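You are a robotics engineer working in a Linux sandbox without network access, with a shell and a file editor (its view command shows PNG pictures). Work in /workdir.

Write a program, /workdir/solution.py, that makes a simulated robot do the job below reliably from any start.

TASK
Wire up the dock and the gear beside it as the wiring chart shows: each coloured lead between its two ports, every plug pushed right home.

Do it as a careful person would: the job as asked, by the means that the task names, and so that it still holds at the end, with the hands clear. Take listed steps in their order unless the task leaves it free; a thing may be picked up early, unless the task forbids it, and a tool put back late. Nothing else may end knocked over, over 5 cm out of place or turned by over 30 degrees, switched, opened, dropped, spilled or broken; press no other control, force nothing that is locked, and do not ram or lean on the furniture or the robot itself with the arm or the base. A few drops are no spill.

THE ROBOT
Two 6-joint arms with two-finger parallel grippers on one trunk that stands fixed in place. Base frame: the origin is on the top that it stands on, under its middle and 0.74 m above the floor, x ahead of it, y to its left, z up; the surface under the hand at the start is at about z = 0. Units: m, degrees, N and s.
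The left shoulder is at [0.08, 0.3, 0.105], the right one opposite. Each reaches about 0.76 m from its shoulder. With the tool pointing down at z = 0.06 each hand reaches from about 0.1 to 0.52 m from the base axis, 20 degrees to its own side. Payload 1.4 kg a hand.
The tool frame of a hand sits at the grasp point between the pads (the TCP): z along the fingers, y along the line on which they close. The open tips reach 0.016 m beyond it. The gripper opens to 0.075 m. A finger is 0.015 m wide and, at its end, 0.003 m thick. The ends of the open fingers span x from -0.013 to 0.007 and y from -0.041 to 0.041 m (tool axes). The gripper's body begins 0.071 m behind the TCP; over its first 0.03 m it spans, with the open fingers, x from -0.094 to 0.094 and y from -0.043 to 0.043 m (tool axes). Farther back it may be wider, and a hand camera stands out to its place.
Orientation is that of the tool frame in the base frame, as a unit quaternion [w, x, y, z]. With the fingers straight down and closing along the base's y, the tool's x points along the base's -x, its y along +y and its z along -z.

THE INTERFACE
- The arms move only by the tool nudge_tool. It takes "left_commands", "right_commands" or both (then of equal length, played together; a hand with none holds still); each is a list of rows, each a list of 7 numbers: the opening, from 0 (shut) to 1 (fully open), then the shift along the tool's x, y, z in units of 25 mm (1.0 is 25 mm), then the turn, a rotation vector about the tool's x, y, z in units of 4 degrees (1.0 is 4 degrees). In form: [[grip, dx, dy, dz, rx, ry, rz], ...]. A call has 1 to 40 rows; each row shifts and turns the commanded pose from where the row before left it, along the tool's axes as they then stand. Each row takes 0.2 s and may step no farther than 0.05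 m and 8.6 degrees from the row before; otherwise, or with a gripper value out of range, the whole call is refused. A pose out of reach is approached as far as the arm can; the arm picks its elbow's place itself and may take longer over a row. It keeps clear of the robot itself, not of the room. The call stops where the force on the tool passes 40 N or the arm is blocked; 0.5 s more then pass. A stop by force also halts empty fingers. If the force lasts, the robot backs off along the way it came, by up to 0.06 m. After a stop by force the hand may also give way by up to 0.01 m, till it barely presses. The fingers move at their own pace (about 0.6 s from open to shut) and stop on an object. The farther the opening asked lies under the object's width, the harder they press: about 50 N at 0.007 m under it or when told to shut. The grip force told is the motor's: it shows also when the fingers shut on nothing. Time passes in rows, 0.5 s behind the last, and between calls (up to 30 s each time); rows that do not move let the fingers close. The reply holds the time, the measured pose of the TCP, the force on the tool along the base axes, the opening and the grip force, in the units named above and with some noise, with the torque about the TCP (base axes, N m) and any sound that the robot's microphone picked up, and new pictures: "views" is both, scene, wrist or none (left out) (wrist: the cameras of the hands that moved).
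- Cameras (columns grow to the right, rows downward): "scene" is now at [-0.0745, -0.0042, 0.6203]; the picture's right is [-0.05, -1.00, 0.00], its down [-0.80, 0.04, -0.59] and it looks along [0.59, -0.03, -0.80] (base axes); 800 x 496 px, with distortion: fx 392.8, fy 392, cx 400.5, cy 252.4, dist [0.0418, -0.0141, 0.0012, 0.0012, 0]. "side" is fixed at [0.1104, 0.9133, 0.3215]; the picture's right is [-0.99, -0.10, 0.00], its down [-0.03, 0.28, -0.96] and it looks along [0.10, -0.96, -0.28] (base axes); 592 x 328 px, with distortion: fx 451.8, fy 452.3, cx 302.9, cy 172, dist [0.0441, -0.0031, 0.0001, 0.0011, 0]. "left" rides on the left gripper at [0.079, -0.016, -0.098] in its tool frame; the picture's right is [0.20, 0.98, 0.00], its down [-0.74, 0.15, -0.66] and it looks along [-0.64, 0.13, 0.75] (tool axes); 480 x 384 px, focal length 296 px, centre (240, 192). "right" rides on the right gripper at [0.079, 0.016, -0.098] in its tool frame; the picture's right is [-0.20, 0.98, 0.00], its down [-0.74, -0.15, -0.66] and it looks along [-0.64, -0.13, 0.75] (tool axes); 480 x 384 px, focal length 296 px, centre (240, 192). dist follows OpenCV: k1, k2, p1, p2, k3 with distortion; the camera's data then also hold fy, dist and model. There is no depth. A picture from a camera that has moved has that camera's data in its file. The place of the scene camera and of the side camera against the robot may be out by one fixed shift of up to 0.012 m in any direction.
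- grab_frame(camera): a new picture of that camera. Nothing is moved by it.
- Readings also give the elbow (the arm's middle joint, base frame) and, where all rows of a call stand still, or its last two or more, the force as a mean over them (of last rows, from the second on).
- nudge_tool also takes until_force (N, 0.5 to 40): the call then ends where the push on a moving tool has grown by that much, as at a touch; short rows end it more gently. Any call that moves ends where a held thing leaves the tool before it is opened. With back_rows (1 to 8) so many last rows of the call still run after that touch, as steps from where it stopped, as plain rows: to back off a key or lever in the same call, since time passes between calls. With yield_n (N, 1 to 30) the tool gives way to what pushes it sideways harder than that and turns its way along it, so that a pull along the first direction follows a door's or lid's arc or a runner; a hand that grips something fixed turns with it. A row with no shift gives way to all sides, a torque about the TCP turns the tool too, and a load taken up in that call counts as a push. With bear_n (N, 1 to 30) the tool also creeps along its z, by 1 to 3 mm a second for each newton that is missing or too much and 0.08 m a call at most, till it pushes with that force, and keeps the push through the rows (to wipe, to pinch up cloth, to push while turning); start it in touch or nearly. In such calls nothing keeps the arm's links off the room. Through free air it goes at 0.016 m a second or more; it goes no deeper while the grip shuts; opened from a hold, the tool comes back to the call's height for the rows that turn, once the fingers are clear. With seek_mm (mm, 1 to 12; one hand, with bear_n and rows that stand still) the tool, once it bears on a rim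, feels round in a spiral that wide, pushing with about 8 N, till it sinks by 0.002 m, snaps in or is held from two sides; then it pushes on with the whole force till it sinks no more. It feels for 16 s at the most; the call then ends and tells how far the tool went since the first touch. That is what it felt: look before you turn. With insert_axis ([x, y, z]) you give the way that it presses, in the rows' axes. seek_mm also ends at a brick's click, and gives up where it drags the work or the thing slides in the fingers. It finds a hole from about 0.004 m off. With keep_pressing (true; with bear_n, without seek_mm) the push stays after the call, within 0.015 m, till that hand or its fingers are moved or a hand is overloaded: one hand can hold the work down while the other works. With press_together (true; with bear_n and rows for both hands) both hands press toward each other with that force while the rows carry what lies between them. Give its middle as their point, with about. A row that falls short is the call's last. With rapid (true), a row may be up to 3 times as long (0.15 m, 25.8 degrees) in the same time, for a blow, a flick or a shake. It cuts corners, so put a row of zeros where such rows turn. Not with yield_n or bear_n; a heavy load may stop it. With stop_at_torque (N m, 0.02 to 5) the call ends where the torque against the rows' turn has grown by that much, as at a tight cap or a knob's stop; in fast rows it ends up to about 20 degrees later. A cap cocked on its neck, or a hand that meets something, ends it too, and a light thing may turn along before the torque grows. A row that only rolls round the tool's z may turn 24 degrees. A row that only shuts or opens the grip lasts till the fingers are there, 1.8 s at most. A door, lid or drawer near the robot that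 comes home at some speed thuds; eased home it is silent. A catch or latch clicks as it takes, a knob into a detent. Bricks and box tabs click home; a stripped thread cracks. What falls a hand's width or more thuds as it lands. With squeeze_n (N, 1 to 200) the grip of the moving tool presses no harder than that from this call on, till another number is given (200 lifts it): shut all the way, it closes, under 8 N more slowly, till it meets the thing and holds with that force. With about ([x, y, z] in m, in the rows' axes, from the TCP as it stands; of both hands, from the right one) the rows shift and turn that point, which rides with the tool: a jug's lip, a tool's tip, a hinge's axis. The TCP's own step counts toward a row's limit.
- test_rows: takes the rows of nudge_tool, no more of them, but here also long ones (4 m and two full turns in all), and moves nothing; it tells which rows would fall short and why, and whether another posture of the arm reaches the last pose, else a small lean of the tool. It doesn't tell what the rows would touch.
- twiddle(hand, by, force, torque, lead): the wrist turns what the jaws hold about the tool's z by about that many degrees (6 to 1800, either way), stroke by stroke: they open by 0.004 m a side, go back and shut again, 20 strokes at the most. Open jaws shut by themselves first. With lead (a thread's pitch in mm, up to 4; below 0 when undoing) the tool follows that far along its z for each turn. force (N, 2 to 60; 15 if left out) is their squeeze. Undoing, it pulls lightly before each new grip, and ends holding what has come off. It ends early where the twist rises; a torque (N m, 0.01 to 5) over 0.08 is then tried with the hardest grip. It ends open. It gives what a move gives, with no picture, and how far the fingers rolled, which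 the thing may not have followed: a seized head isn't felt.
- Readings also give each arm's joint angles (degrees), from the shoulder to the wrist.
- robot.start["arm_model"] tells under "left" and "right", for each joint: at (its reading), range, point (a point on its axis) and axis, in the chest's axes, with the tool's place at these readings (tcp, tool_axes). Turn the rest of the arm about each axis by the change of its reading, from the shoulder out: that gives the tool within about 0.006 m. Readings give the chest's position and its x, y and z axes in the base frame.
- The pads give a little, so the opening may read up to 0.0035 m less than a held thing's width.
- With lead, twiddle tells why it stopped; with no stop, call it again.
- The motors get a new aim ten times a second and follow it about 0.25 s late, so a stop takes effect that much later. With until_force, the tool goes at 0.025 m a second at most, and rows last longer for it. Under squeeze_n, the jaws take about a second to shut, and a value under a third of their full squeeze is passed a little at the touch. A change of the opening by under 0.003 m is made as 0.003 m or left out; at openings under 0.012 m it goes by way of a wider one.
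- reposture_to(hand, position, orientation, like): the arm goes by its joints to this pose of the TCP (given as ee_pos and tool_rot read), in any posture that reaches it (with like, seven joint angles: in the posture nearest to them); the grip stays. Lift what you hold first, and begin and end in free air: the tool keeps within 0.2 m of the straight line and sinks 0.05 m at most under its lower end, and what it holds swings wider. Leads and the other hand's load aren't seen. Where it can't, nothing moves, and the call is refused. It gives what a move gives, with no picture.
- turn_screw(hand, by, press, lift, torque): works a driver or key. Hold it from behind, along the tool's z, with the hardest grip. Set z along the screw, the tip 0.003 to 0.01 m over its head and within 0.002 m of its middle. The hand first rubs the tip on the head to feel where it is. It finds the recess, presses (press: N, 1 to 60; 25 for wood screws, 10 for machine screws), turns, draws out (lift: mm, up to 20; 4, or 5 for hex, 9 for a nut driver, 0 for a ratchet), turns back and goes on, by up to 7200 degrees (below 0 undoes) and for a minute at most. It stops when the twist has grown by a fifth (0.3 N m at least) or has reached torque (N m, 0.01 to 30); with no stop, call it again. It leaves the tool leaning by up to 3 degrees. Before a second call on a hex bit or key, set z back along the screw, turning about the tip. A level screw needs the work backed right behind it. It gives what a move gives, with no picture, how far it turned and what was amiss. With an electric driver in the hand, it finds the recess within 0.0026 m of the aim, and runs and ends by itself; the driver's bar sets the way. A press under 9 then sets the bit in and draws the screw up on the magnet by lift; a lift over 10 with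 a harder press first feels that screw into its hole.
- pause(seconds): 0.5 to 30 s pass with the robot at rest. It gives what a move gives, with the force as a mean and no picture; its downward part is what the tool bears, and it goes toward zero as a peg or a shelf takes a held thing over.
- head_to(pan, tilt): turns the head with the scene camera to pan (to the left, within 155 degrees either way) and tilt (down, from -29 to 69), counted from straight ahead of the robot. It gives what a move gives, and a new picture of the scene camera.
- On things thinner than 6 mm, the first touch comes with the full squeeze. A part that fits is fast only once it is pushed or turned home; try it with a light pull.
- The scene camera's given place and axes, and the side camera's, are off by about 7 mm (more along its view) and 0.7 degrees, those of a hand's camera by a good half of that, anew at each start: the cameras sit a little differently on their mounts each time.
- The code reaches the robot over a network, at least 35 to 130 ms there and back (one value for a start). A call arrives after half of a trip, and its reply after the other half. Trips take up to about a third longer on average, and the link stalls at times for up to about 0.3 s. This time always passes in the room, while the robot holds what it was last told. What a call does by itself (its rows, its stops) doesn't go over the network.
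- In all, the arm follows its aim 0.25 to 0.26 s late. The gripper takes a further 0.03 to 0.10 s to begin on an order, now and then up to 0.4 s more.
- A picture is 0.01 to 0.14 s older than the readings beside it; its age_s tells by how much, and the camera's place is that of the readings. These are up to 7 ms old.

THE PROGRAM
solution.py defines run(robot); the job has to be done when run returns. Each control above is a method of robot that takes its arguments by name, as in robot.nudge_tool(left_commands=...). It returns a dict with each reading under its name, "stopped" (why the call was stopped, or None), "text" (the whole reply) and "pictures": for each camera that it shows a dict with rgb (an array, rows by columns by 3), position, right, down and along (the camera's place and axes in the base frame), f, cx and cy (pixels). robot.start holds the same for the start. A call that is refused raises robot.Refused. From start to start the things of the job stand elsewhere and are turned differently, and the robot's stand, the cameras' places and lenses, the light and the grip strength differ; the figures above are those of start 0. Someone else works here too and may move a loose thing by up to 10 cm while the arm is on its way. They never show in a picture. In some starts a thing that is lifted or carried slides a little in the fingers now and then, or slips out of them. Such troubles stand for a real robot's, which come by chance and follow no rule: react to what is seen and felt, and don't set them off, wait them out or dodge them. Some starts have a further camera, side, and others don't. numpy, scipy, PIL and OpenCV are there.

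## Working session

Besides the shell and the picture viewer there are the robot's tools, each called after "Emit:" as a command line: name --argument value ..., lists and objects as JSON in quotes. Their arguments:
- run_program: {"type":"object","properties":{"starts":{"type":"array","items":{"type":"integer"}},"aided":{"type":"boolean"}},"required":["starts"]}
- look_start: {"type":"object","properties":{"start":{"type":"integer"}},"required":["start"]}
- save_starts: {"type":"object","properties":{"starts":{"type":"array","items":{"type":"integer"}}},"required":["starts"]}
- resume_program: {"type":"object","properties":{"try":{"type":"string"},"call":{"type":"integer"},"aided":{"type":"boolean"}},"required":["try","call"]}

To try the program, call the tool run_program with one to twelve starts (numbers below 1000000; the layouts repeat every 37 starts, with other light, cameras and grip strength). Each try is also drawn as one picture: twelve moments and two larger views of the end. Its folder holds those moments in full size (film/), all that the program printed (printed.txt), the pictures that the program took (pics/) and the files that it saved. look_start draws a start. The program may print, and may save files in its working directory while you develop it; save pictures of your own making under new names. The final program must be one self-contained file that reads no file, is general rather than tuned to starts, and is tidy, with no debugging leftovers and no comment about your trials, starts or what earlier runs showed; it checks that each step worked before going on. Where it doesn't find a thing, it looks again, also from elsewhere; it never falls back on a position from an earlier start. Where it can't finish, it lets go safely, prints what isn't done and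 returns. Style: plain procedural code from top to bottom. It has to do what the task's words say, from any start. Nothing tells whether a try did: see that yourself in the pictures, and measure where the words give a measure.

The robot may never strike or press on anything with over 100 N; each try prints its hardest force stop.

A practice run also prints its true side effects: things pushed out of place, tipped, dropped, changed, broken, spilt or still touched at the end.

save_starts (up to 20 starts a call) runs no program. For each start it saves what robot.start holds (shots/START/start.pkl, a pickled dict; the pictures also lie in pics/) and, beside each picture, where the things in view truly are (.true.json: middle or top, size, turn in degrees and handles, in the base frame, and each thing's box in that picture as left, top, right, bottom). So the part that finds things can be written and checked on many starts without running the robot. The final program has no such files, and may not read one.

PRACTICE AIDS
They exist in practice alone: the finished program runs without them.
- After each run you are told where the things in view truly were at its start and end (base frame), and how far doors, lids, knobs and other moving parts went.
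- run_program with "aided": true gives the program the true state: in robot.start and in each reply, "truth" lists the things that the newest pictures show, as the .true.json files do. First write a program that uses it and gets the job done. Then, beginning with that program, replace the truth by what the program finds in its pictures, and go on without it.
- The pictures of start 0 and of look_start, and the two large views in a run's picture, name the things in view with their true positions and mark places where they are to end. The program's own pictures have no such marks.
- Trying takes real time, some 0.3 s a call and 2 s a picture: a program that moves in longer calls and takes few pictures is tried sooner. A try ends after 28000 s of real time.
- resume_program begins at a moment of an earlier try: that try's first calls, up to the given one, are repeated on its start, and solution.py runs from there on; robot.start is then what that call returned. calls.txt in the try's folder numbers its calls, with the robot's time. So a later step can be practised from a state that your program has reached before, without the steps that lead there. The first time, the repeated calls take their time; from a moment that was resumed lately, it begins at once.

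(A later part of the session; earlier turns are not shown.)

```bash
cd /workdir && cat src/m_take.py src/o_run.py src/p_main.py
```

```text
# ---------------------------------------------------------------- taking and moving loose plugs

def hand_view(hand, centre, reach):
    pic, C = S['pic'][hand], camera(hand)
    hidden = finger_mask(hand) | solid_mask(pic, C, [HANDS[hand == 'left']])
    return make_view(pic, C, hidden, centre[:2] - reach, centre[:2] + reach, .001)


def look_at(hand, place, yaw, variant=0, lift=0.):
    """Takes a picture of this place of the desk from close above, if possible along the heading yaw."""
    bearing = heading(place - S['arm'][hand]['points'][0])
    yaw, lift = bearing + np.clip(wrap(yaw - bearing), -95, 95), max(lift, .016 if S['home'] and place[0] > -.15 else 0)
    turns = np.roll([yaw, (yaw + bearing) / 2, bearing, 0, bearing + 50, bearing - 50], -variant).tolist()
    stances = ((10, .02, .05), (0, .01, .05), (15, .05, .07), (25, .075, .075), (-15, -.01, .065), (40, .11, .085))
    for aside in (0, .04, .08):
        for (tilt, ahead, z), turn in product(stances, turns + [bearing + 90, bearing - 90] * (aside > 0)):
            aim = apply(frame([place[0], place[1], z + lift], about(2, bearing)), [aside, 0, 0])
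            T = frame(aim, about(2, turn)) @ frame([-ahead, 0, 0], tool_rot(0, tilt))
            u, v = project(S['pic'][hand], T @ S['mount'][hand], place)[0]
            if (not aside or 50 < u < 430 and 40 < v < 200) and travel(hand, reachable(hand, T, OPEN, .008), OPEN, look=True):
                return hand_view(hand, place, .12 + lift)
    return None


def look_closely(hand, plug):
    """The plug as the hand's camera shows it from close by, or None if it isn't there."""
    least = .4 if plug.get('sure', 0) > .7 else .5
    for variant in (0, 1, 2):
        place = middle(plug['P'])
        view = look_at(hand, place, heading(plug['P'][:, 0]), variant)
        found = find_plugs(view, plug['colour']) if view else []
        if found:
            plug = {**plug, **max(found, key=lambda seen: min(seen['sure'], .7) - 6 * np.linalg.norm(middle(seen['P']) - place))}
            if np.linalg.norm(middle(plug['P']) - place) < .035 and plug['sure'] > least:
                return plug
        elif variant:
            break
    S['absent'].append((plug['colour'], place))
    return None


def let_go(hand, width, rise=.03):
    """Opens the fingers to this width and lifts them off."""
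    S['load'].pop(hand, None)
    follow(hand, [], width, hold=3)
    slide(hand, over(tool(hand), rise))


def take(hand, T, width):
    """Comes down to T with the fingers open and shuts them; gives the width of what they hold."""
    if not travel(hand, joints_for(hand, over(T)), width, hold=1):
        return None
    if slide(hand, over(T, .006), hold=2, step=.012):
        creep(hand, T, hold=1)
    follow(hand, [], 0, hold=5)
    return opening(hand)


def fits(width, size):
    return width is not None and -.0023 < width - size < .0006


def bare_places(colour, view, near, beside_own=False):
    """Bare spots of the desk within the reach of the lead's cord, from the nearest on."""
    spots = bare_spots(view, .022, colour if beside_own else None)
    spots = spots[(spots[:, 0] < -.08) & (spots[:, 0] > -.33) & (spots[:, 1] < .5)]
    spots = spots[cdist(spots, [S['arm'][hand]['points'][0, :2] for hand in HANDS]).min(1) > .18]
    for port in S['home'].intersection(S['wiring'][colour]):
        spots = spots[np.linalg.norm(spots - [-.04, PORTS[port][3]], axis=1) < .28]
    while len(spots):
        spot = spots[np.argmin(np.linalg.norm(spots - near[:2], axis=1))]
        spots = spots[np.linalg.norm(spots - spot, axis=1) > .03]
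        yield spot


def put_away(hand, colour, view):
    """Lays down whatever the hand still holds, on a bare spot if it can get to one."""
    ends = np.r_[FINGER[0], apply(S['load'][hand], [[.012, 0, -.003], [0, 0, -.007], [-.028, 0, -.007]])]
    R = tool_rot(heading(tool(hand)[:, 1]) - 90, 38)
    for spot in islice(bare_places(colour, view, tool(hand)[:3, 3]), 20):
        T = frame([*spot, .002 - (ends @ R[2]).min()], R)
        if can_grip(hand, T, .025) and travel(hand, joints_for(hand, over(T))):
            slide(hand, T, step=.02)
            break
    else:
        slide(hand, shifted(tool(hand), dz=.012 - apply(tool(hand), ends)[:, 2].min()), step=.02)
    let_go(hand, .028)


def carry(hand, P, T, width, goal):
    """Grips the plug at T and sets it on the desk at goal, still held; true if that worked."""
    held, there = take(hand, T, width), goal @ inv(P) @ T
    if held is not None and held > .008:
        S['load'][hand] = inv(T) @ P
        if slide(hand, over(T, .025)) and travel(hand, joints_for(hand, over(there, .025))):
            return slide(hand, there, hold=1, step=.02) and opening(hand) > .008
        slide(hand, shifted(tool(hand), dz=T[2, 3] + .002 - tool(hand)[2, 3]))
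    return False


def regrip_plan(hand, plug, view, crossed, crowded):
    """A grip from above, a better pose for the plug on the desk, and the direct plan from there; None if there are none."""
    colour, P, size = plug['colour'], plug['P'], plug_size(plug['colour'])
    grips = [(T, width) for T, width in islice(lifting_grips(hand, P, size, .005 if crowded else .0012), 8) if T[:3, 1] @ P[:3, 1] > 0]
    if grips and any(serves(hand, port) for port in plug['ports']):
        spots = list(islice(bare_places(colour, view, apply(P, [.06, 0, 0]) if crossed else middle(P), True), 25))
        for spot in [middle(P)] * int(P[0, 3] < -.06 and not crossed and not crowded) + spots:
            for angle in sorted(range(-90, 91, 18), key=lambda angle: abs(wrap(angle - heading(P[:, 0])))):
                goal = lying(spot, angle, size)
                for plan in direct_plans(plug, goal, [hand]):
                    for T, width in grips:
                        if can_grip(hand, goal @ inv(P) @ T, width):
                            return T, width, goal, plan
    return None


def take_in_two_grips(hand, plug, T, width, goal, plan):
    """Moves the plug to goal, and changes the grip there with the fingers loosely round it, since its cord would swing it back."""
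    if not carry(hand, plug['P'], T, width, goal):
        return None
    follow(hand, [], opening(hand) + .004, hold=2)
    slide(hand, shifted(plan['T'], dz=.0005), hold=2)
    creep(hand, plan['T'], hold=1)
    follow(hand, [], 0, hold=3)
    return opening(hand)


def pass_on(hand, plug, view, tries):
    """Lays the plug nearer to its port, where a hand that serves this port can take it; gives its new pose, or None.
    Every second try turns it the other way round, since a curled cord swings it back. One that stands on edge is tipped over."""
    colour, size, roll = plug['colour'], plug_size(plug['colour']), abs(roll_of(plug['P']))
    P = lying(middle(plug['P']), heading(plug['P'][:, 0]), size)
    tip_over = frame([0, 0, .008], about(0, 45 * (-1) ** tries)) if roll > 50 else np.eye(4)
    grips = list(islice(lifting_grips(hand, P, size), 6))
    front = np.array([-.17, min([PORTS[port][3] for port in plug['ports']], key=lambda y: abs(y - P[1, 3]))])
    forward_angles, backward_angles = sorted(range(-90, 91, 30), key=abs), -np.sign(P[1, 0]) * np.array([90, 120, 150])
    for angles in ([backward_angles] if tries % 2 else []) + [forward_angles]:
        for spot, angle in product(islice(bare_places(colour, view, front), tries // 2, 80 if grips else 0), angles):
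            goal = lying(spot, angle, size)
            for T, width in grips:
                if can_grip(hand, goal @ tip_over @ inv(P) @ T, width):
                    if min(steps_needed(other, plug, goal) for other in HANDS) > (angles is backward_angles):
                        break
                    done = carry(hand, P, T, width, goal @ tip_over)
                    let_go(hand, width)
                    return goal if done else None
    return None


def pinches(hand, plug, behind):
    """Grips on a free stretch of the cord, if possible this far behind the body's front, with their distance from the plug's middle."""
    cord, marks, colour = plug['cord'], plug['marks'], plug['colour']
    zone = np.array([(x, y, 0) for x in np.arange(-.021, -.006, .002) for y in np.arange(-.01, .0101, .002)])
    for n in sorted(range(1, len(cord) - 1), key=lambda n: n + 30 * (.046 + .008 * n < behind) - 12 * min(marks[n], .5)):
        piece = lying(cord[n], heading(cord[n - 1] - cord[n + 1]), CORD)
        others = covered(plug['view'], apply(piece, zone), [other for other in COLOURS if other != colour])
        alike = covered(plug['view'], apply(piece, zone), [colour]) * (abs(zone[:, 1]) > .005)
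        if marks[n - 1:n + 1].min() > .2 and np.maximum(others, alike).mean() < .08:
            for T, width in islice(lifting_grips(hand, piece, CORD, -.001), 3):
                yield T, width, cord[n], .032 + .008 * n


def drag_cord(hand, plug, view, crossed_at):
    """Pinches the cord behind the plug and draws the plug out into the open; gives where the plug should then lie, or None."""
    colour, P = plug['colour'], plug['P']
    spots = [spot for spot in islice(bare_places(colour, view, apply(P, [-.08 - crossed_at, 0, 0]), True), 40)
             if np.linalg.norm(spot - middle(P)[:2]) > .045]
    for T, width, pinch, trail in islice(pinches(hand, plug, crossed_at + .014), 9):
        for spot in spots:
            way = (spot - middle(P)[:2]) / np.linalg.norm(spot - middle(P)[:2])
            there = shifted(T, *(spot + way * trail - pinch))
            if can_grip(hand, there, width) and reachable(hand, over(moved(T, gap(T, there) / 2), .01), width, .001) is not None:
                held = take(hand, T, width)
                done = held is not None and held > .0012 and slide(hand, over(T, .01)) and slide(hand, over(there, .01), step=.015)
                let_go(hand, .02)
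                return lying(spot, heading(-way), plug_size(colour)) if done else P
    return None


# ---------------------------------------------------------------- the job
# S['misses'] lists the tries that failed, each by the lead's colour, the place and the hand.
# S['absent'] lists the colours and places where a close look showed no plug.

def best_hand(plug):
    """The hand that can plug it in directly, or else after a change of grip, or else one that can at least move it."""
    colour, P = plug['colour'], plug['P']

    def effort(hand):
        steps = (0, .15, .4, .8)[steps_needed(hand, plug, P)]
        reach = np.linalg.norm((P[:3, 3] - S['arm'][hand]['points'][0])[:2])
        across = min(abs(PORTS[port][3] - S['arm'][hand]['points'][0, 1]) for port in plug['ports'])
        failed = sum(miss[0] == colour and miss[2] == hand for miss in S['misses'])
        return steps + .3 * abs(reach - .27) + 3 * max(0, reach - .48) + .4 * across + .1 * failed ** 2
    return min(HANDS, key=effort)


def pick_up(plug, view):
    """Gets the plug into a hand, ready for its port, after moving it to a handier place if need be; gives that plan, or None."""
    size, drags, fumble = plug_size(plug['colour']), 0, None
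    passes = sum(miss[0] == plug['colour'] for miss in S['misses'])
    for _ in range(7):
        hand = S['last hand'] = best_hand(plug)
        park(HANDS[hand == 'left'])
        plug = look_closely(hand, plug)
        if plug is None:
            return None
        crossed_at, crowd = max([back for back in crossings(plug) if back < .07], default=None), crowding(plug)
        plug['P'] = rolled_pose(plug, fumble) if fumble else plug['P']
        crossed, crowded, rolled = crossed_at is not None, crowd > 25, abs(roll_of(plug['P'])) > 1
        stuck, fumble = crossed or crowd > 130 or fumble is not None and not rolled, None
        P = drag_cord(hand, plug, view, max(crossed_at or 0, 0)) if stuck and drags < 2 else None
        if P is not None:
            plug, drags = dict(plug, P=P), drags + 1
            continue
        P, plan = plug['P'], next(direct_plans(plug, plug['P'], [hand]), None)
        steps = regrip_plan(hand, plug, view, crossed, crowded) if (crossed or crowded or not plan) and not rolled else None
        if steps:
            held, (P, plan) = take_in_two_grips(hand, plug, *steps), steps[2:]
        elif plan:
            held = take(hand, plan['T'], plan['width'])
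        else:
            P, passes = pass_on(hand, plug, view, passes), passes + 1
            P = drag_cord(hand, plug, view, 0) if P is None else P
            if P is None:
                return None
            plug = dict(plug, P=P)
            continue
        if fits(held, size[1]):
            S['load'][hand] = gripped(tool(hand), P)
            slide(hand, over(plan['T'], .04))
            return plan
        let_go(hand, plan['width'])
        plug = dict(plug, P=lying(middle(P if held else plug['P']), heading((P if held else plug['P'])[:, 0]), size))
        fumble = 0 if held is None else held if held > .008 else None
    return None


def wire(plug, view):
    """Gets one plug into a free port of its lead; true if it went in."""
    plan = pick_up(plug, view)
    if plan is None:
        return False
    hand, port = plan['hand'], plan['port']
    if plug_in(hand, plug['colour'], port):
        leave_plug(hand, port)
    else:
        lost = opening(hand) < .008
        put_away(hand, plug['colour'], view)
        if not lost:
            return False
    check_port(port, view)
    return port in S['home']


def ports_for(plug, plugs):
    """The ports that this plug may go to: of two plugs side by side the left one takes the left port, or the cord would loop."""
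    ports, P = free_ports(plug['colour']), plug['P']
    mates = [inv(P) @ other['P'] for other in plugs if other['colour'] == plug['colour'] and other is not plug and other['sure'] > .5]
    mates = [M for M in mates if M[0, 0] > .3 and np.linalg.norm(M[:2, 3]) < .16]
    return [ports[int(mates[0][1, 3] > 0)]] if mates and len(ports) == 2 else ports


def noted(notes, plug):
    return sum(note[0] == plug['colour'] and np.linalg.norm(note[1] - middle(plug['P'])) < .025 for note in notes)


def choose_plug(view):
    """The plug to do next: of a lead that is begun, or else of one that will not come to lie on other plugs, from the right."""
    plugs = [plug for colour in COLOURS if free_ports(colour) for plug in find_plugs(view, colour)[:len(free_ports(colour)) + 1]]
    plugs = [plug for plug in plugs if plug['sure'] > .45]
    for plug in plugs:
        plug['ports'] = ports_for(plug, plugs)

    def rank(plug):
        colour = plug['colour']
        left, right = (PORTS[port][3] for port in S['wiring'][colour])
        x, y = np.reshape([middle(other['P'])[:2] for other in plugs if other['colour'] != colour and other['sure'] > .5], (-1, 2)).T
        buried = .1 * (right - .02 < y) * (y < left + .02) * (x > -.25) + .25 * (np.minimum(abs(y - left), abs(y - right)) < .06) * (x > -.11)
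        failed = .06 * sum(miss[0] == colour for miss in S['misses']) + .3 * noted(S['misses'], plug)
        return (failed + buried.sum() + .25 * (left + right) - .3 * (len(free_ports(colour)) == 1)
                - .1 * middle(plug['P'])[0] + .02 * len(plug['ports']) + max(0, .6 - plug['sure']) * 2)
    return min([plug for plug in plugs if noted(S['absent'], plug) < (4 if plug['sure'] > .7 else 2)], key=rank, default=None)


def hand_near(place):
    hand = min(HANDS, key=lambda hand: abs(np.linalg.norm(place[:2] - S['arm'][hand]['points'][0, :2]) - .28))
    park(HANDS[hand == 'left'])
    return hand


def cord_in_view(view, colour, start, ahead, steps):
    """The cord from this point on in this direction, as far as it can be seen."""
    cord, marks = trace_cord(view, colour, frame(np.r_[start, 0], about(2, heading(-ahead))) @ frame([.038, 0, 0]), steps)
    clear = (marks > .15) & ~sample(view['hidden'], project(view['pic'], view['C'], np.insert(cord, 2, .003, axis=1)))
    seen = np.r_[0, np.flatnonzero(clear[1:] & clear[:-1]) + 1]
    end = seen[np.r_[np.diff(seen) > 7, True].argmax()] + 1
    return cord[:end], marks[:end]


def follow_lead(colour):
    """Follows the cord from the lead's plug that is in; where it runs out of sight, draws its end out. Gives the plug to go for, or None."""
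    for port in S['home'].intersection(S['wiring'][colour]):
        view = desk_view(0)
        eye, rear = view['C'][:3, 3], apply(port_pose(port), [-.038, 0, 0])
        far, _ = cord_in_view(view, colour, (eye + (rear - eye) * eye[2] / (eye[2] - rear[2]))[:2], np.array([-1, 0]), 48)
        for n in range(len(far) - 8, 5, -5):
            hand, ahead = hand_near(far[n]), far[n] - far[n - 2]
            close = look_at(hand, np.r_[far[n], 0], heading(ahead), 0, .02)
            if close:
                break
        else:
            return None
        for plug in find_plugs(close, colour):
            if plug['sure'] > .5 and not noted(S['absent'], plug):
                return plug
        starts = [far[n - 4] + shift * np.array([-ahead[1], ahead[0]]) for shift in (0, .5, -.5)]
        cord, marks = max([cord_in_view(close, colour, start, far[n - 2] - far[n - 4], 18) for start in starts], key=lambda trace: trace[1].sum())
        if len(cord) > 5:
            plug = dict(colour=colour, P=lying(cord[-1] + (cord[-1] - cord[-4]), heading(cord[-1] - cord[-4]), plug_size(colour)), view=close)
            P = drag_cord(hand, dict(plug, cord=cord[::-1], marks=marks[::-1]), view, .04)
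            return None if P is None else dict(plug, P=P)
    return None


def search_desk(colour, view):
    """Looks over the desk with the hands' cameras for a plug that the scene camera can't make out, the likeliest places first."""
    shown = desk_map(view, colour) * view['seen']
    chance = cv2.GaussianBlur(shown, (0, 0), .006 / view['cell']) + .12 * (1 - view['seen'])
    places = view['low'] + np.moveaxis(np.indices(chance.shape), 0, 2) * view['cell']
    chance[(places[..., 0] > -.04) | (places[..., 0] < -.38) | (abs(places[..., 1]) > .56)] = -1
    while chance.max() >= 0:
        place = places[np.unravel_index(chance.argmax(), chance.shape)]
        chance[np.linalg.norm(places - place, axis=2) < .12] = -1
        hand = hand_near(place)
        close = look_at(hand, np.r_[place, 0], 0, len(S['misses']), .04)
        for plug in find_plugs(close, colour) if close else ():
            found = plug['sure'] > .45 and noted(S['absent'], plug) < 2 and look_closely(hand, plug)
            if found:
                return found
    return None


def wire_all(rounds=45):
    S['misses'], S['absent'], variant = [], [], 0
    for _ in range(rounds):
        view = desk_view(variant)
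        if S['popped'] or len(S['home']) == len(PORTS):
            check_ports(sorted(S['home']), view)
            if len(S['home']) == len(PORTS):
                return
            view = desk_view(variant)
        plug = choose_plug(view)
        if plug is None and variant:
            colours = [colour for colour in COLOURS if free_ports(colour)]
            colour = colours[variant % len(colours)]
            plug = variant % 3 and follow_lead(colour) or search_desk(colour, view)
            if plug:
                plug['ports'] = free_ports(colour)
            else:
                check_ports(range(len(PORTS)), view)
        if plug and wire(plug, view):
            variant = 0
        else:
            variant += 1
            S['misses'] += [(plug['colour'], middle(plug['P']), S['last hand'])] if plug else []


def run(robot):
    begin(robot)
    trouble = get_ready()
    if trouble:
        print('Nothing is wired:', trouble)
    else:
        wire_all()
        for port, (device, label, *_) in enumerate(PORTS):
            if port not in S['home']:
                print(f'Not done: the {colour_of(port)} lead is not in the {label} port of the {device}')
    for hand in HANDS:
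        park(hand)
```

```bash
cd /workdir && cat src/n_insert.py
```

```text
# ---------------------------------------------------------------- plugging in
# S['load'] holds a held plug's pose in the tool's frame.
# S['skew'] takes the hand's pose as its joints read to its pose as its camera last saw it against the fronts.

PLAY = np.array([.004, .008, .008, .026, .024, .02])  # a joint follows its order evenly once it has run this far one way
FLEX = .0012  # how much deeper the plug's end reads under a light push
SUNK = .0036  # it reads deeper than this under a firm push only if it is in the socket
PECKS = ((0, .3), (0, -.7), (0, 1.3), (0, -1.7), (0, 2.3), (1.1, .3), (-1.1, .3), (0, -2.7), (0, 3.3), (1.1, -.9), (-1.1, -.9), (1.1, 1.5), (-1.1, 1.5))


def correct_by_sight(hand):
    """Renews the skew from the hand's newest picture; true if the fronts were found in it."""
    fix = find_fronts(S['pic'][hand], S['skew'] @ camera(hand), 2)
    if fix:
        S['skew'] = fix['C'] @ inv(camera(hand))
    return fix is not None


def rear_rise(hand, colour):
    """How much higher than thought the held plug's rear edge shows in the hand's newest picture; None if it doesn't show."""
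    pic, size = S['pic'][hand], plug_size(colour)
    ys, zs = np.linspace(-1, 1, 15) * (size[1] / 2 - .0016), np.arange(.007, -.007, -.0001)
    points = [(ROUNDING - size[0], y, z - size[2] / 2) for y in ys for z in zs]
    pixels = project(pic, S['mount'][hand], apply(S['load'][hand], points))
    shown = cv2.remap(colour_maps(pic)[colour], np.float32(pixels)[None], None, cv2.INTER_LINEAR).reshape(len(ys), -1)
    hidden = sample(finger_mask(hand, True), pixels).reshape(len(ys), -1)
    edges = []
    for line, behind in zip(shown, hidden):
        drops = [n for n in np.flatnonzero((line[:-1] > .5) & (line[1:] <= .5)) if 15 <= n < len(zs) - 15]
        edges += [zs[n] for n in drops if line[n - 15:n].mean() > .7 and line[n:n + 15].mean() < .3 and not behind[n - 5:n + 5].any()][:1]
    edges = np.array(edges)
    support = (abs(edges[:, None] - edges) < .0003).sum(1)
    return None if support.max(initial=0) < 2 else float(np.median(edges[abs(edges - edges[support.argmax()]) < .0003]))


def tip_place(hand, port):
    """Where the end of the held plug is, counted from the middle of the port's mouth."""
    return apply(inv(port_pose(port)) @ S['skew'] @ tool(hand) @ S['load'][hand], [PLUGS[PORTS[port][2]][3], 0, 0])


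def tip_joints(hand, port, x, y, z):
    """The joint readings that put the end of the held plug at this place."""
    P = inv(S['skew']) @ port_pose(port, x - PLUGS[PORTS[port][2]][3], y, z)
    q = joints_for(hand, P @ inv(S['load'][hand]), S['q'][hand], -3)
    return S['q'][hand] if q is None else q


def press(hand, port, push, q=None, **options):
    """Orders the soft joints so far beyond q that the plug's end pushes into the port with this force; gives its depth."""
    q = S['q'][hand] if q is None else q
    T, axes, points = forward(S['arm'][hand], q)
    lever = jacobian(axes, points, apply(T @ S['load'][hand], [PLUGS[PORTS[port][2]][3], 0, 0]))[0]
    follow(hand, [q + lever * push / STIFFNESS], **options)
    return tip_place(hand, port)[0]


def line_up(hand, port, x, y, z, look=False):
    """Brings the plug's end near this place, with every joint running the way that it will run into the port."""
    near, far = tip_joints(hand, port, x, y, z), tip_joints(hand, port, x - .005, y, z)
    follow(hand, [far + np.sign(far - near) * PLAY, near], hold=1, look=look)
    if look:
        correct_by_sight(hand)


def advance(hand, port, depths, y, z):
    """Goes on through these depths, allowing for the present lag of the joints."""
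    lag = S['aim'][hand] - S['q'][hand]
    follow(hand, [tip_joints(hand, port, x, y, z) + lag for x in depths], hold=1)


def slide_load(hand, by):
    """Takes the held plug to stand out farther by so much, along the line on which the camera sees its rear edge."""
    ray = apply(S['load'][hand], [-.026, 0, -.006]) - S['mount'][hand][:3, 3]
    S['load'][hand] = shifted(S['load'][hand], *ray * by / (ray @ S['load'][hand][:3, 0]))


def feel_front(hand, port):
    """Presses the plug's end on the front above the socket, and so learns how far the plug stands out of the fingers; true if it met the front."""
    for _ in range(2):
        line_up(hand, port, -.007, 0, .006, look=True)
        depth, push = press(hand, port, 5), 5
        for _ in range(6):
            gain = press(hand, port, push) - depth
            depth += gain
            if push == 8 and gain < .0012:
                draw_back(hand, port, depth - .005)
                slide_load(hand, FLEX - depth)
                return True
            if gain > .004 and tip_place(hand, port)[2] > .02:
                break
            push = 5 if gain > .004 else 8
        slide_load(hand, -depth)
    return False


def peck(hand, port, y, z, look=False):
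    """Sets the plug's end straight against this place of the front and presses lightly; true if it may be in the socket."""
    line_up(hand, port, -.004, y, z, look)
    advance(hand, port, [-.003, -.0015], y, z)
    advance(hand, port, [-.0005, .001, .0025], y, z)
    return press(hand, port, 8) > FLEX + .0004


def draw_back(hand, port, x):
    """Eases off the push, and draws the plug's end straight back to this depth."""
    at = tip_place(hand, port)
    follow(hand, [tip_joints(hand, port, depth, at[1], at[2]) for depth in (at[0] - .002, x)], step=.008)


def astray(hand, port):
    """True if the hand has gone where it couldn't with the plug's end in the socket."""
    x, y, z = tip_place(hand, port)
    return x > PLUGS[PORTS[port][2]][3] + .01 or np.hypot(y, z) > .011


def push_home(hand, port):
    """Pushes the plug in harder and harder till it snaps, gives it a last firm push, and eases off; true if it snapped."""
    across, snaps = tip_place(hand, port)[1:], S['snaps']
    for push in (10, 13, 16, 19, 21, 22):
        depth = press(hand, port, push, tip_joints(hand, port, tip_place(hand, port)[0], *across))
        if S['snaps'] > snaps:
            break
        if push == 13 and depth < SUNK or astray(hand, port):
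            return False
    for push, back in ((23, 0), (15, 0), (4, .002), (1, 0)):
        press(hand, port, push, tip_joints(hand, port, tip_place(hand, port)[0] - back, *across))
    if S['snaps'] > snaps:
        S['snapped'].add(port)
    return S['snaps'] > snaps


def push_anew(hand, port, depth):
    """Takes a fresh, square grip on a plug whose end stands this deep in the port, and pushes it home; true if it snapped."""
    follow(hand, [], PLUGS[PORTS[port][2]][1] + .01, hold=3)
    line_up(hand, port, depth - .003, 0, 0)
    advance(hand, port, [depth - .002, depth - .001], 0, 0)
    advance(hand, port, [depth], 0, 0)
    follow(hand, [], 0, hold=4)
    return fits(opening(hand), PLUGS[PORTS[port][2]][1]) and push_home(hand, port)


def insert(hand, port):
    """Pecks round the socket's place till the plug's end sinks in, and pushes the plug home; true if it snapped."""
    stops = S['stops']
    if not feel_front(hand, port):
        return False
    for n, (y, z) in enumerate(PECKS):
        if S['stops'] > stops:
            return False
        if peck(hand, port, y / 1000, z / 1000, look=not n) and push_home(hand, port):
            return True
        if tip_place(hand, port)[0] > .004:
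            break
        draw_back(hand, port, -.004)
    for _ in range(2):
        depth = tip_place(hand, port)[0]
        if depth > .004 and not astray(hand, port) and push_anew(hand, port, min(depth, PLUGS[PORTS[port][2]][3] - .001)):
            return True
    return False


def plug_in(hand, colour, port):
    """Takes the plug that the hand holds to the port and pushes it home; true if it went in."""
    size = plug_size(colour)
    before = port_pose(port, -.07, 0, .022) @ inv(S['load'][hand])
    views = [frame(before[:3, 3] + [back, 0, 0], tool_rot(0, tilt)) for tilt in (22, 30, 38) for back in (0, -.02)]
    if not any(travel(hand, reachable(hand, T, size[1], .008), look=True) for T in views) or not fits(opening(hand), size[1]):
        return False
    sight_row(hand)
    anchor(hand)
    rise = rear_rise(hand, colour) or .0005
    S['load'][hand] = S['load'][hand] @ frame([0, 0, rise])
    slide_load(hand, .0015 + 4 * max(0, rise - .001))
    if not can_insert(hand, port, S['load'][hand], size[1], .001):
        return False
    S['skew'] = np.eye(4)
    slide(hand, port_pose(port, -size[3] - .02, 0, .01) @ inv(S['load'][hand]))
    if insert(hand, port):
        return True
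    draw_back(hand, port, -.025)
    return False


def leave_plug(hand, port):
    """Opens the fingers round a plug that is in, and draws them away."""
    S['load'].pop(hand, None)
    follow(hand, [], PLUGS[PORTS[port][2]][1] + .008, hold=3)
    slide(hand, tool(hand) @ frame([0, 0, -.04]), step=.015)
    S['home'].add(port)


# ---------------------------------------------------------------- checking the ports
# S['seat'] holds how far each plug seemed to stand out when it was first seen home, since the light shifts its edges a little.

OUTS = np.arange(-.005, .022, .0001)


def colour_of(port):
    return next(colour for colour in COLOURS if port in S['wiring'][colour])


def hand_for(port):
    return min(HANDS, key=lambda hand: abs(S['arm'][hand]['points'][0, 1] - PORTS[port][3]))


def edge_colours(pic, C, port, x, facing):
    """The colours at one of the rounded top edges of a plug, if that stood out of the port by each of OUTS."""
    _, width, height, _ = PLUGS[PORTS[port][2]]
    edge = np.array([x, 0, height / 2 - ROUNDING]) + about(1, facing)[:, 2] * ROUNDING
    points = edge + [(-out, y, 0) for out in OUTS for y in np.linspace(-1, 1, 9) * (width / 2 - .003)]
    pixels = np.float32(project(pic, C, apply(port_pose(port), points))).reshape(len(OUTS), -1, 2)
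    return cv2.GaussianBlur(cv2.remap(np.float32(pic['rgb']), pixels, None, cv2.INTER_CUBIC).mean(1), (1, 0), 0, sigmaY=4)


def out_by_front_edge(pic, C, port):
    """How far the plug stands out, from the step in colour at which its plain top begins."""
    line = edge_colours(pic, C, port, -ROUNDING, 40)
    steps = np.linalg.norm(line[10:160] - line[:150], axis=1)
    uneven = [np.linalg.norm(line[n + 20:n + 110] - line[n + 60:n + 110].mean(0), axis=1).max() for n in range(len(steps))]
    first = max(np.argmax(steps - .5 * np.array(uneven)) - 5, 0)
    return OUTS[first + np.argmax(steps[first:first + 11]) + 5]


def out_by_rear_edge(pic, C, port):
    """How far the plug stands out, from the gleam on its rear edge."""
    line = edge_colours(pic, C, port, ROUNDING - PLUGS[PORTS[port][2]][0], -45).sum(1)
    rise, fall = line[20:170] - line[:150], line[20:170] - line[40:190]
    return OUTS[np.argmax(np.minimum(rise, fall) + .5 * fall) + 20]


def standing_out(hand, port):
    """How far the plug in this port stands out from its seat in the hand's newest picture: infinite if the port is empty, None if unclear."""
    pic, C, colour = S['pic'][hand], S['skew'] @ camera(hand), colour_of(port)
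    gray = cv2.cvtColor(pic['rgb'], cv2.COLOR_RGB2GRAY).astype(np.float32)
    empty = any(MARKS[int(found[0])][2] == port and found[3] == PORT_Z for found in match_marks(pic, gray, C, .002, 1, .75))
    rear = apply(port_pose(port), [(x, y, 0) for x in np.arange(-.036, -.024, .001) for y in (-.002, 0, .002)])
    if empty or sample(colour_maps(pic)[colour], project(pic, C, rear)).mean() < .5:
        return np.inf if empty or port not in S['snapped'] else None
    front = project(pic, C, [(0, PORTS[port][3] + y, z) for y in (-.03, .03) for z in (0 if colour == 'black' else .022, .08)])
    mirrored = outline_mask(gray.shape, [front]) > 0
    fit = fit_plug(pic, C, colour, port_pose(port, -.002), (.005, .001, .0003, 0, .01, .04), mirrored | finger_mask(hand))
    return np.median([out_by_front_edge(pic, C, port), out_by_rear_edge(pic, C, port), .0005 - fit['P'][0, 3] if fit else .002])


def look_at_port(port, again=False):
    """How far the plug in this port stands out, as a hand's camera sees it from above; None if it gets no good view."""
    hand = hand_for(port)
    park(HANDS[hand == 'left'])
    stances = ((-.055, .075, 0), (-.06, .09, 0), (-.07, .105, 0), (-.07, .08, 10), (-.08, .09, 20), (-.09, .07, 25), (-.11, .08, 35))
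    for (x, z, tilt), yaw in product(stances, (20, -20) if again else (0,)):
        T = frame([0, PORTS[port][3], z], about(2, yaw)) @ frame([x, 0, 0], tool_rot(0, tilt))
        if travel(hand, reachable(hand, T, OPEN, .008), OPEN, look=True):
            fix = sight_row(hand)
            if fix:
                S['skew'] = fix['C'] @ inv(camera(hand))
                return standing_out(hand, port)
    return None


def press_again(port, out, view, redo):
    """Grips the plug just seen to stand out so far and pushes it home; with redo, it is laid on the desk unless it snaps."""
    hand, size = hand_for(port), PLUGS[PORTS[port][2]]
    width, out = size[1] + .01, np.clip(out, .001, size[3] - .003)
    was_home = port in S['home']
    S['home'].discard(port)
    for load in usual_loads(port):
        T = port_pose(port, -out - .003) @ inv(load)
        if can_insert(hand, port, load, width, .002) and travel(hand, joints_for(hand, T @ frame([0, 0, -.035])), width):
            anchor(hand)
            slide(hand, T, step=.012)
            S['load'][hand] = load
            if push_anew(hand, port, size[3] - out) or not redo:
                leave_plug(hand, port)
            else:
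                draw_back(hand, port, -.025)
                put_away(hand, colour_of(port), view)
            return
    if was_home:
        S['home'].add(port)


def check_port(port, view):
    """Takes note if the plug has come out, and presses it while it stands out; true if it was handled."""
    for presses in range(4):
        out, most = look_at_port(port), S['seat'].get(port, .0003) + .0006
        if out is None or most < out < np.inf or out == np.inf and port in S['home']:
            outs = [seen for seen in (out, look_at_port(port, True)) if seen is not None]
            out = None if not outs else np.mean(outs) if max(outs) < min(outs) + .002 else min(outs)
        if out == np.inf:
            S['home'].discard(port)
            S['seat'].pop(port, None)
        elif out is not None and port in S['home'] and (out <= most or presses and out < .002):
            S['seat'].setdefault(port, max(out, -.0006))
        elif out is not None and presses < 3:
            S['seat'].pop(port, None)
            press_again(port, out, view, presses == 2 and port not in S['redone'])
            S['redone'] |= {port} - S['home']
            continue
        return presses > 0


def check_ports(ports, view):
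    """Checks these ports, and again if a plug had to be handled, since that may disturb others."""
    for _ in range(3):
        S['popped'] = False
        if not sum(check_port(port, view) for port in ports) and not S['popped']:
            break
```

```bash
cd /workdir && cat src/a_head.py src/i_move.py src/l_plan.py src/k_ready.py
```

```text
from itertools import islice, product

import numpy as np
import cv2
from scipy.optimize import least_squares, linear_sum_assignment
from scipy.spatial.distance import cdist

HANDS = ('left', 'right')
S = {}


# ---------------------------------------------------------------- moving
# S['q'] holds the joints as they read, S['aim'] the joints as they were last commanded.

STIFFNESS = np.array([250., 400., 300., 13., 9., 9.])  # N m per radian
GIVE = .0001  # how far the arm bends, unseen by its motors, in m per N
OPEN = .075


def note(reply):
    S['reply'] = reply
    S['pic'].update(reply['pictures'])
    heard = ' '.join(line for line in reply['text'].split('\n') if line.startswith('heard'))
    S['snaps'] += heard.count('snap') + heard.count('click')
    S['stops'] += bool(reply['stopped'])
    if 'pop' in heard:
        S['popped'], S['snapped'] = True, set()
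    for hand in HANDS:
        S['q'][hand] = joints_read(reply, hand)
    return reply


def tool(hand):
    return tool_at(hand, S['q'][hand])


def opening(hand):
    return S['reply'][hand + '_width']


def force(hand):
    return S['base'][:3, :3] @ S['reply'][hand + '_contact_force']


def row_between(A, B, grip):
    d = inv(A) @ B
    return [float(v) for v in (grip, *d[:3, 3] / .025, *np.degrees(turn_of(d[:3, :3])) / 4)]


def follow(hand, joints, width=None, step=.04, hold=0, look=False, **options):
    """Moves through these joint readings, evenly in the joints from one to the next; true if nothing stopped it."""
    grip = S['grip'][hand] = S['grip'][hand] if width is None else min(1., width / OPEN)
    q, rows = S['aim'][hand], []
    for goal in joints:
        count, excess = 0, 2
        while excess > 1:
            count = int(count * excess) + 1
            poses = [forward(S['told'][hand], q + (goal - q) * s)[0] for s in np.linspace(0, 1, count + 1)]
            part = [row_between(A, B, grip) for A, B in zip(poses, poses[1:])]
            excess = max(max(np.linalg.norm(r[1:4]) * .025 / step, np.linalg.norm(r[4:]) * 4 / 8) for r in part)
        rows, q = rows + part, goal
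    rows += [[float(grip), 0, 0, 0, 0, 0, 0]] * max(hold, 2 * look)
    S['aim'][hand] = q
    while rows:
        part, rows = rows[:40], rows[40:]
        reply = note(S['robot'].nudge_tool(**{hand + '_commands': part}, views='wrist' if look and not rows else 'none', **options))
        if 'out of reach' in reply['text']:
            S['refused'][hand].append(q)
        if reply['stopped'] or 'out of reach' in reply['text']:
            S['aim'][hand] = S['q'][hand]
            return False
    return True


def robot_allows(hand, q):
    """False if the robot has refused to go to these joints, or says that it would: it keeps its hands well off its feet."""
    if any(np.abs(q - other).max() < .06 for other in S['refused'][hand]):
        return False
    if np.linalg.norm(arm_balls(hand, q, OPEN, False)[0][:-10, :2] - S['arm'][hand]['points'][0, :2], axis=1).min() > .135:
        return True
    high = np.r_[q[0], np.radians([10, 90, 80]), q[4:]]
    poses = [forward(S['told'][hand], joints)[0] for joints in np.r_[np.linspace(S['aim'][hand], high, 5), np.linspace(high, q, 4)[1:]]]
    rows = [row_between(A, B, .5) for A, B in zip(poses, poses[1:])]
    try:
        return f'{len(rows)} (row' not in S['robot'].test_rows(**{hand + '_commands': rows})['text']
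    except S['robot'].Refused:
        return True


def line_joints(hand, A, B, q):
    """Joint readings along the straight way from A to B, or None if a part of it is out of reach."""
    d, joints = gap(A, B), []
    count = int(max(np.linalg.norm(d[:3]) / .035, np.linalg.norm(d[3:]) / .13)) + 1
    for s in np.linspace(0, 1, count + 1)[1:]:
        q = joints_for(hand, moved(A, d * s), q, 0)
        if q is None:
            return None
        joints.append(q)
    return joints


def slide(hand, T, **options):
    """Moves the tool straight to T."""
    joints = line_joints(hand, tool_at(hand, S['aim'][hand]), T, S['aim'][hand])
    return joints is not None and follow(hand, joints, **options)


def creep(hand, T, **options):
    """A short step to T that carries on the last move, and allows for the lag of the joints after that."""
    q = joints_for(hand, T, S['q'][hand], 0)
    return q is not None and np.linalg.norm(force(hand)) < 14 and follow(hand, [q + np.clip(S['aim'][hand] - S['q'][hand], -.02, .02)], **options)


def travel(hand, q, width=None, **options):
    """Goes to the joints q on a way that is clear."""
    way = None if q is None else find_way(hand, S['aim'][hand], q, max(opening(hand), width or 0))
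    return way is not None and follow(hand, way, width, **options)


def anchor(hand):
    """Repeats the commanded pose as an absolute order, so that it is known exactly."""
    T = forward(S['told'][hand], S['aim'][hand])[0]
    v = turn_of(T[:3, :3])
    angle = np.linalg.norm(v)
    try:
        note(S['robot'].reposture_to(hand=hand, position=T[:3, 3].tolist(), like=np.degrees(np.insert(S['aim'][hand], 2, 0)).tolist(),
                                     orientation=np.r_[np.cos(angle / 2), v / angle * np.sin(angle / 2)].tolist()))
    except S['robot'].Refused:
        pass


def begin(robot):
    start = robot.start
    S.update(robot=robot, base=np.eye(4), arm={}, cal={}, mount={}, tips={}, pic={}, q={}, load={}, grip=dict.fromkeys(HANDS, 1.))
    S.update(home=set(), snapped=set(), redone=set(), seat={}, snaps=0, stops=0, popped=False)
    S['told'] = {hand: load_arm(start, hand) for hand in HANDS}
    S['told mount'] = {hand: inv(pose_read(start, hand)) @ camera_read(start['pictures'][hand]) for hand in HANDS}
    S['fixes'], S['touches'], S['refused'] = ({hand: [] for hand in HANDS} for _ in range(3))
    S['tip sightings'] = {hand: ([], []) for hand in HANDS}
    note(start)
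    S['aim'] = dict(S['q'])


def place_row(row):
    S['base'] = inv(frame([row[0], row[1], 0], rot([0, 0, row[2]])))
    for hand in HANDS:
        use_calibration(hand, np.zeros(len(CAL_SPREAD)))


# ---------------------------------------------------------------- planning grips

GRIPS = ((45, .027), (47, .032), (38, .027), (30, .027))  # the tool's tilt, and how far its TCP lies behind the body's front
CORD = (.028, .004, .004, 0)


def reachable(hand, T, width, least=.003):
    """The joints for this pose if the arm is clear of things there, or None."""
    q = joints_for(hand, T)
    return q if q is not None and clearance(hand, q, width, -least - .005, loaded=False) > least and robot_allows(hand, q) else None


def grip_pose(P, width, back, tilt, roll=0., turn=0., above=.0012):
    """The tool's pose around a lying plug, opened to this width, with its lowest fingertip just above the desk."""
    lean = about(2, heading(P[:, 0]) + turn) @ about(0, roll)
    R, tips, axis = lean @ tool_rot(0, tilt), FINGER[0] + [0, width / 2, 0], apply(P, [-back, 0, 0])
    lowest = (np.r_[tips, tips * [1, -1, 1]] @ R[2]).min()
    return frame(axis + lean[:, 2] * (above - lowest - axis[2]) / lean[2, 2], R)


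def gripped(T, P):
    """Where the tool that shut at T holds a plug that lay at P: midway between the fingers and square to them."""
    L = inv(T) @ P
    ahead, across = L[:3, 0] * [1, 0, 1] / np.hypot(L[0, 0], L[2, 0]), [0, np.sign(L[1, 1]), 0]
    return frame(L[:3, 3] * [1, 0, 1], np.c_[ahead, across, np.cross(ahead, across)])


def over(T, height=.03):
    """The pose from which the tool comes down to T, in the plane between its fingers."""
    up = np.array([0, 0, 1]) - T[2, 1] * T[:3, 1]
    return shifted(T, *up * height)


def can_grip(hand, T, width, least=.003):
    return all(reachable(hand, pose, width, least) is not None for pose in (T, over(T)))


def port_pose(port, x=0., y=0., z=0.):
    return frame([x, PORTS[port][3] + y, PORT_Z + z])


def can_insert(hand, port, load, width, least=.003):
    return all(reachable(hand, port_pose(port, x, 0, z) @ inv(load), width, least) is not None for x, z in ((0, 0), (-.04, .01)))


def usual_loads(port):
    """How each of the grips holds a plug for this port."""
    size = PLUGS[PORTS[port][2]]
    P = lying((0, 0), 0, size)
    return [gripped(grip_pose(P, size[1] + .011, back, tilt), P) for tilt, back in GRIPS]


def serves(hand, port):
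    return any(can_insert(hand, port, load, PLUGS[PORTS[port][2]][1] + .005, .0035) for load in usual_loads(port))


def free_ports(colour):
    return [port for port in S['wiring'][colour] if port not in S['home']]


def direct_plans(plug, P, hands=HANDS):
    """The grips with which one hand can take the plug from the desk straight into a port, the nearest hand and port first."""
    size, roll = plug_size(plug['colour']), roll_of(P)

    def stretch(hand, port):
        shoulder = S['arm'][hand]['points'][0]
        return abs(PORTS[port][3] - shoulder[1]) + .3 * np.linalg.norm(P[:3, 3] - shoulder) + .3 * abs(PORTS[port][3] - P[1, 3])
    for hand, port in sorted([(hand, port) for hand in hands for port in plug['ports']], key=lambda pair: stretch(*pair)):
        for tilt, back in GRIPS if abs(roll) < 50 else ():
            width = size[1] + .011
            T = grip_pose(P, size[1] + .004 if abs(roll) > 1 else width, back, tilt, .8 * roll)
            if joints_for(hand, T) is not None and can_insert(hand, port, gripped(T, P), size[1] + .005, .0035) and can_grip(hand, T, width):
                yield dict(hand=hand, port=port, T=T, width=width)
                break


def lifting_grips(hand, P, size, above=.0012):
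    """The grips from above with which the hand can take a plug or a cord, the plainest first."""
    options = [(abs(roll) + abs(tilt - 5) / 3 + (.011 - spare) * 2000, spare, roll, tilt, turn) for spare in (.011, .007) for turn in (0, 180)
               for roll in (0, 12, -12, 23, -23, 33, -33) for tilt in (5, 25, -20) if abs(roll) < 30 or size[1] < .015]
    for _, spare, roll, tilt, turn in sorted(options):
        width = size[1] * np.cos(np.radians(roll)) + size[2] * abs(np.sin(np.radians(roll))) / 2 + spare
        back = .014 + .008 * np.sin(np.radians(tilt)) * np.cos(np.radians(turn))
        T = grip_pose(P, size[1], back, tilt, roll, turn, max(min(above, .0012), above - size[1] * abs(np.sin(np.radians(roll)))))
        if can_grip(hand, T, width, .0015):
            yield T, width


def steps_needed(hand, plug, P):
    """0 if the hand can plug it in straight from the pose P, 1 if after a change of grip, 2 if it can only move it, else 3."""
    if any(direct_plans(plug, P, [hand])):
        return 0
    grips = list(islice(lifting_grips(hand, P, plug_size(plug['colour'])), 8))
    ahead = any(T[:3, 1] @ P[:3, 1] > 0 for T, _ in grips) and any(serves(hand, port) for port in plug['ports'])
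    return 1 if ahead else 2 if grips else 3


# ---------------------------------------------------------------- getting ready: the row, the chart and the hands' errors

PARKS = (  # outward bearing, lean and elbow, each kind leaving another part of the desk in view
    ((15, -32, 80), (0, -32, 80)), ((100, 10, 85), (70, 0, 85), (-40, -25, 95), (-20, -25, 95)), ((-45, -25, 95), (-20, -25, 95)))


def park(hand, variant=0):
    """Raises the arm out of the scene camera's view as far as the room lets it."""
    for bearing, lean, elbow in PARKS[variant % 3] + PARKS[0]:
        q = np.radians([-bearing, lean, elbow, 80, 90, 0])
        if np.abs(q - S['aim'][hand]).max() < .02:
            return True
        if clearance(hand, q, OPEN) > .012 and travel(hand, q, OPEN):
            anchor(hand)
            return True
    return False


def look_round(pan, tilt):
    """A picture from the scene camera, and that camera's pose."""
    pic = note(S['robot'].head_to(pan=float(pan), tilt=float(tilt)))['pictures']['scene']
    return pic, S['base'] @ camera_read(pic)


def row_bearing():
    return heading(apply(inv(S['base']), [0, -.05, 0]))


def locate_row():
    best, score = find_row(S['pic']['scene'])
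    for pan, tilt in ((0, 50), (-20, 50), (20, 50), (0, 42)):
        if score > .52:
            break
        best, score = max((best, score), find_row(look_round(pan, tilt)[0]), key=lambda found: found[1])
    place_row(best)
    return score > .4


def learn_wiring():
    for variant, (turn, tilt) in enumerate(((0, 40), (8, 32), (-8, 45), (0, 25), (15, 40), (-15, 35))):
        for hand in HANDS:
            park(hand, variant // 3)
        S['wiring'] = read_chart(*look_round(row_bearing() + turn, tilt))
        if S['wiring']:
            return True
    return False


def survey_row(hand):
    """Calibrates the hand from views of the fronts and of its own fingertips."""
    shoulder = S['arm'][hand]['points'][0, 1]
    centre = np.clip(shoulder + (-.05 if hand == 'left' else .05), -.33, .17)
    views = ((-.17, 0, .08, 0, 20), (-.11, .1, .07, 0, 25), (-.11, 0, .07, 30, 28), (-.07, -.05, .055, 0, 40), (-.11, -.1, .07, -25, 25),
             (-.11, -.1, .07, 50, 25), (-.13, .05, .07, -15, 25), (-.12, -.2, .07, 10, 25), (-.12, .15, .07, -10, 25), (-.09, .03, .06, 10, 33))
    known = False
    for x, y, z, yaw, tilt in views:
        q = joints_for(hand, frame([x, centre + y, z], tool_rot(yaw, tilt)))
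        if q is not None and clearance(hand, q, OPEN) > .025 and travel(hand, q, OPEN, look=True):
            known = sight_fingers(hand)
            sight_row(hand, True)
        if known and len(S['fixes'][hand]) >= 5:
            break
    return len(S['fixes'][hand]) >= 2


def bare_spots(view, radius, own=None):
    """The places of the view's map with nothing but desk, or the lead of the colour own, within this radius."""
    taken = np.max([desk_map(view, colour) for colour in COLOURS if colour != own], 0) > .4
    if own:
        taken &= cv2.dilate(desk_map(view, own), np.ones((3, 3))) < .5
        taken |= cv2.GaussianBlur(desk_map(view, own), (0, 0), .005 / view['cell']) > .6
    room = cv2.distanceTransform(np.uint8(np.pad(~taken & (view['seen'] > 0), 1)), cv2.DIST_L2, 3)[1:-1, 1:-1] * view['cell']
    return view['low'] + np.argwhere(room > radius) * view['cell']


def touch_desk(hand, view, near):
    """Sets the shut fingertips down on a bare spot near this place, to learn the height of the desk."""
    spots, shoulder = bare_spots(view, .028), S['arm'][hand]['points'][0, :2]
    for spot in spots[np.argsort(np.linalg.norm(spots - near, axis=1))[:3000:150]]:
        T = frame([*spot, .016], tool_rot(heading(spot - shoulder), 0))
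        q = joints_for(hand, shifted(T, dz=.025))
        if q is not None and clearance(hand, q, .004) > .015 and travel(hand, q, .004):
            break
    else:
        return
    slide(hand, shifted(T, dz=.01), hold=3)
    free, pressed = force(hand)[2], []
    for height in np.arange(.008, -.016, -.002):
        if not slide(hand, shifted(T, dz=height), hold=3):
            break
        pressed.append((force(hand)[2] - free, S['q'][hand]))
        if pressed[-1][0] > 11:
            S['touches'][hand].append((S['q'][hand], [0, 0, .016], -pressed[-1][0] * GIVE))
            break
    slide(hand, shifted(T, dz=.04))
    calibrate(hand)


def get_ready():
    if not locate_row():
        return 'the row of devices was not found'
    for hand in HANDS:
        anchor(hand)
    if not learn_wiring():
        return 'the wiring chart could not be read'
    view = desk_view(0)
    for hand in HANDS:
        if not survey_row(hand):
            return f'the {hand} hand does not see the ports'
        shoulder = S['arm'][hand]['points'][0, 1]
        for y in (.08, -.14):
            touch_desk(hand, view, (-.2, np.clip(shoulder + y * (1 if hand == 'left' else -1), -.45, .42)))
        park(hand)
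    return None


def desk_view(variant):
    """The desk as the scene camera sees it with the arms out of the way."""
    park('left', variant)
    park('right', variant + variant // 3)
    pic, C = look_round(.6 * row_bearing() + (0, 15, -15, 0)[variant % 4], 60 - 4 * (variant % 2))
    return make_view(pic, C, solid_mask(pic, C, HANDS), (S['base'][0, 3] + .04, WALL_Y), (.1, .65), .002)
```

```bash
cd /workdir && W=250 ./lg 46_28 146 172; cat dev/two.py; ls runs/046_start28 | head; ls runs/046_start28/film
```

```text
146 choose_plug -> black [-55.8 -144 6.5] yaw 78.1 sure 0.81 [10]
147 look_closely right -> black [-54.7 -141.4 6.5] yaw 74.6 sure 0.94 clutter 78
151 take right 0.0240 -> 0.0121 off [-1.5 -0.8 0.6] F [3 3 6]
154 carry right 0.0240 -> True
158 take_in_two_grips right 0.0240 -> 0.0121 [-76.5 -100.7 6.5] yaw 72.0 off [0.2 1.8 1.7]
161 rear_rise right black -> 0.0049 tilt 45.6 tcp in plug [-25.3 0 12.4]
168 feel [-9.7 -2.9 4] [2 -1.4 15.3] [12.2 -0.6 26.6] [-9 -0.8 5.7] [1.8 1.9 16.2] [7.7 3.6 22.9] False
169 plug_in right black 10 -> False
import sys; sys.path.insert(0,'/workdir/dev')
from rl import *
# cols scale run:idx ...
cols=int(sys.argv[1]); sc=float(sys.argv[2]); ims=[]; logs={}
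for a in sys.argv[3:]:
    r,i=a.split(':'); i=int(i)
    if r not in logs: logs[r]=loadrun(r)[0]
    while not logs[r][i]['pictures']: i+=1
    im=up(pic(logs[r][i]))
    if im.shape[1]>500: im=im[60:444,160:640]
    ims.append(lab(cv2.resize(im,None,fx=sc,fy=sc,interpolation=cv2.INTER_CUBIC if sc>1 else cv2.INTER_AREA),f'{r}:{i}'))
mont(ims,cols,'/workdir/v/a.png')
calls.txt
dbg.txt
film
film.png
log.pkl
pics
printed.txt
solution.py
00_0s.png
01_89s.png
02_217s.png
03_444s.png
04_649s.png
05_838s.png
06_1004s.png
07_1210s.png
08_1401s.png
09_1597s.png
10_1904s.png
11_1960s.png
```

```bash
cd /workdir && rm -f v/a.png && python dev/two.py 3 1.0 46_28:145 46_28:147 46_28:159 46_28:162 46_28:165 46_28:175 && W=250 ./lg 46_28 168 250 | head -40
```

```text
168 feel [-9.7 -2.9 4] [2 -1.4 15.3] [12.2 -0.6 26.6] [-9 -0.8 5.7] [1.8 1.9 16.2] [7.7 3.6 22.9] False
169 plug_in right black 10 -> False
173 put_away right black -> None
178 choose_plug -> black [-109.1 -140.2 6.5] yaw 83.2 sure 0.95 [6, 10]
181 look_closely right -> black [-110.2 -135.6 6.5] yaw 80.8 sure 0.66 clutter 0
185 take right 0.0240 -> 0.0117 off [-0.8 0.1 0.9] F [1 -1 4]
188 rear_rise right black -> 0.0019 tilt 45.7 tcp in plug [-27 0 11.7]
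194 feel [-9.8 -1.6 3] [2.3 0.9 13.3] [6.2 0.6 17.2] [7 0.4 18] [3 0.4 18.5] True
198 peck 0.0 0.3 [-6.9 -1.9 -1.7] [-2.1 -0.2 0.2] [1.2 -0.3 0.1] [3.2 -1.2 2.5] [-4 3 0]
206 push True [4.4 -1.8 3.4] [6.3 -1.9 3.8] [8.3 -2.1 4.3] [11.8 -2.1 5.6] [13.7 -2.8 6.1] [12.3 -2.2 3.7] [9.4 -0.3 2.1] [8.8 -0.2 1.5]
206 plug_in right black 10 -> True
209 look_at_port 10 -> 0.0006
212 choose_plug -> blue [-275.6 279.5 6] yaw 114.7 sure 0.71 [3]
213 look_closely left -> blue [-272.3 287.9 6] yaw 113.4 sure 1.02 clutter 0
217 take left 0.0290 -> 0.0167 off [-1.7 -0.5 0.2] F [3 -3 10]
220 rear_rise left blue -> 0.0009 tilt 45.2 tcp in plug [-26.8 0 11.5]
226 feel [-10.1 1.3 4.1] [2.3 -0.9 14.1] [3.3 -0.8 14.6] [3.8 0.1 14.9] [0.6 -0.3 16.3] True
230 peck 0.0 0.3 [-7.2 0.5 -0.6] [-2.2 0.7 -0.8] [1.5 -0.2 -0.1] [3.5 0.4 2] [-14 2 -1]
238 push True [4.8 1.2 2.6] [5.4 1.2 3.1] [6.9 0.5 3.7] [11 1.1 4.8] [13 0.7 5.3] [11.9 1.2 3.8] [9.3 0.9 1.8] [8.4 -0.4 1.3]
238 plug_in left blue 3 -> True
241 look_at_port 3 -> 0.0004
244 choose_plug -> blue [-324 266 6] yaw 107.5 sure 0.60 [1]
245 look_closely left -> blue [-320.6 274.4 6] yaw 106.8 sure 1.02 clutter 0
249 take left 0.0290 -> 0.0170 off [-0.3 -0.4 -0.3] F [0 -2 3]
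```

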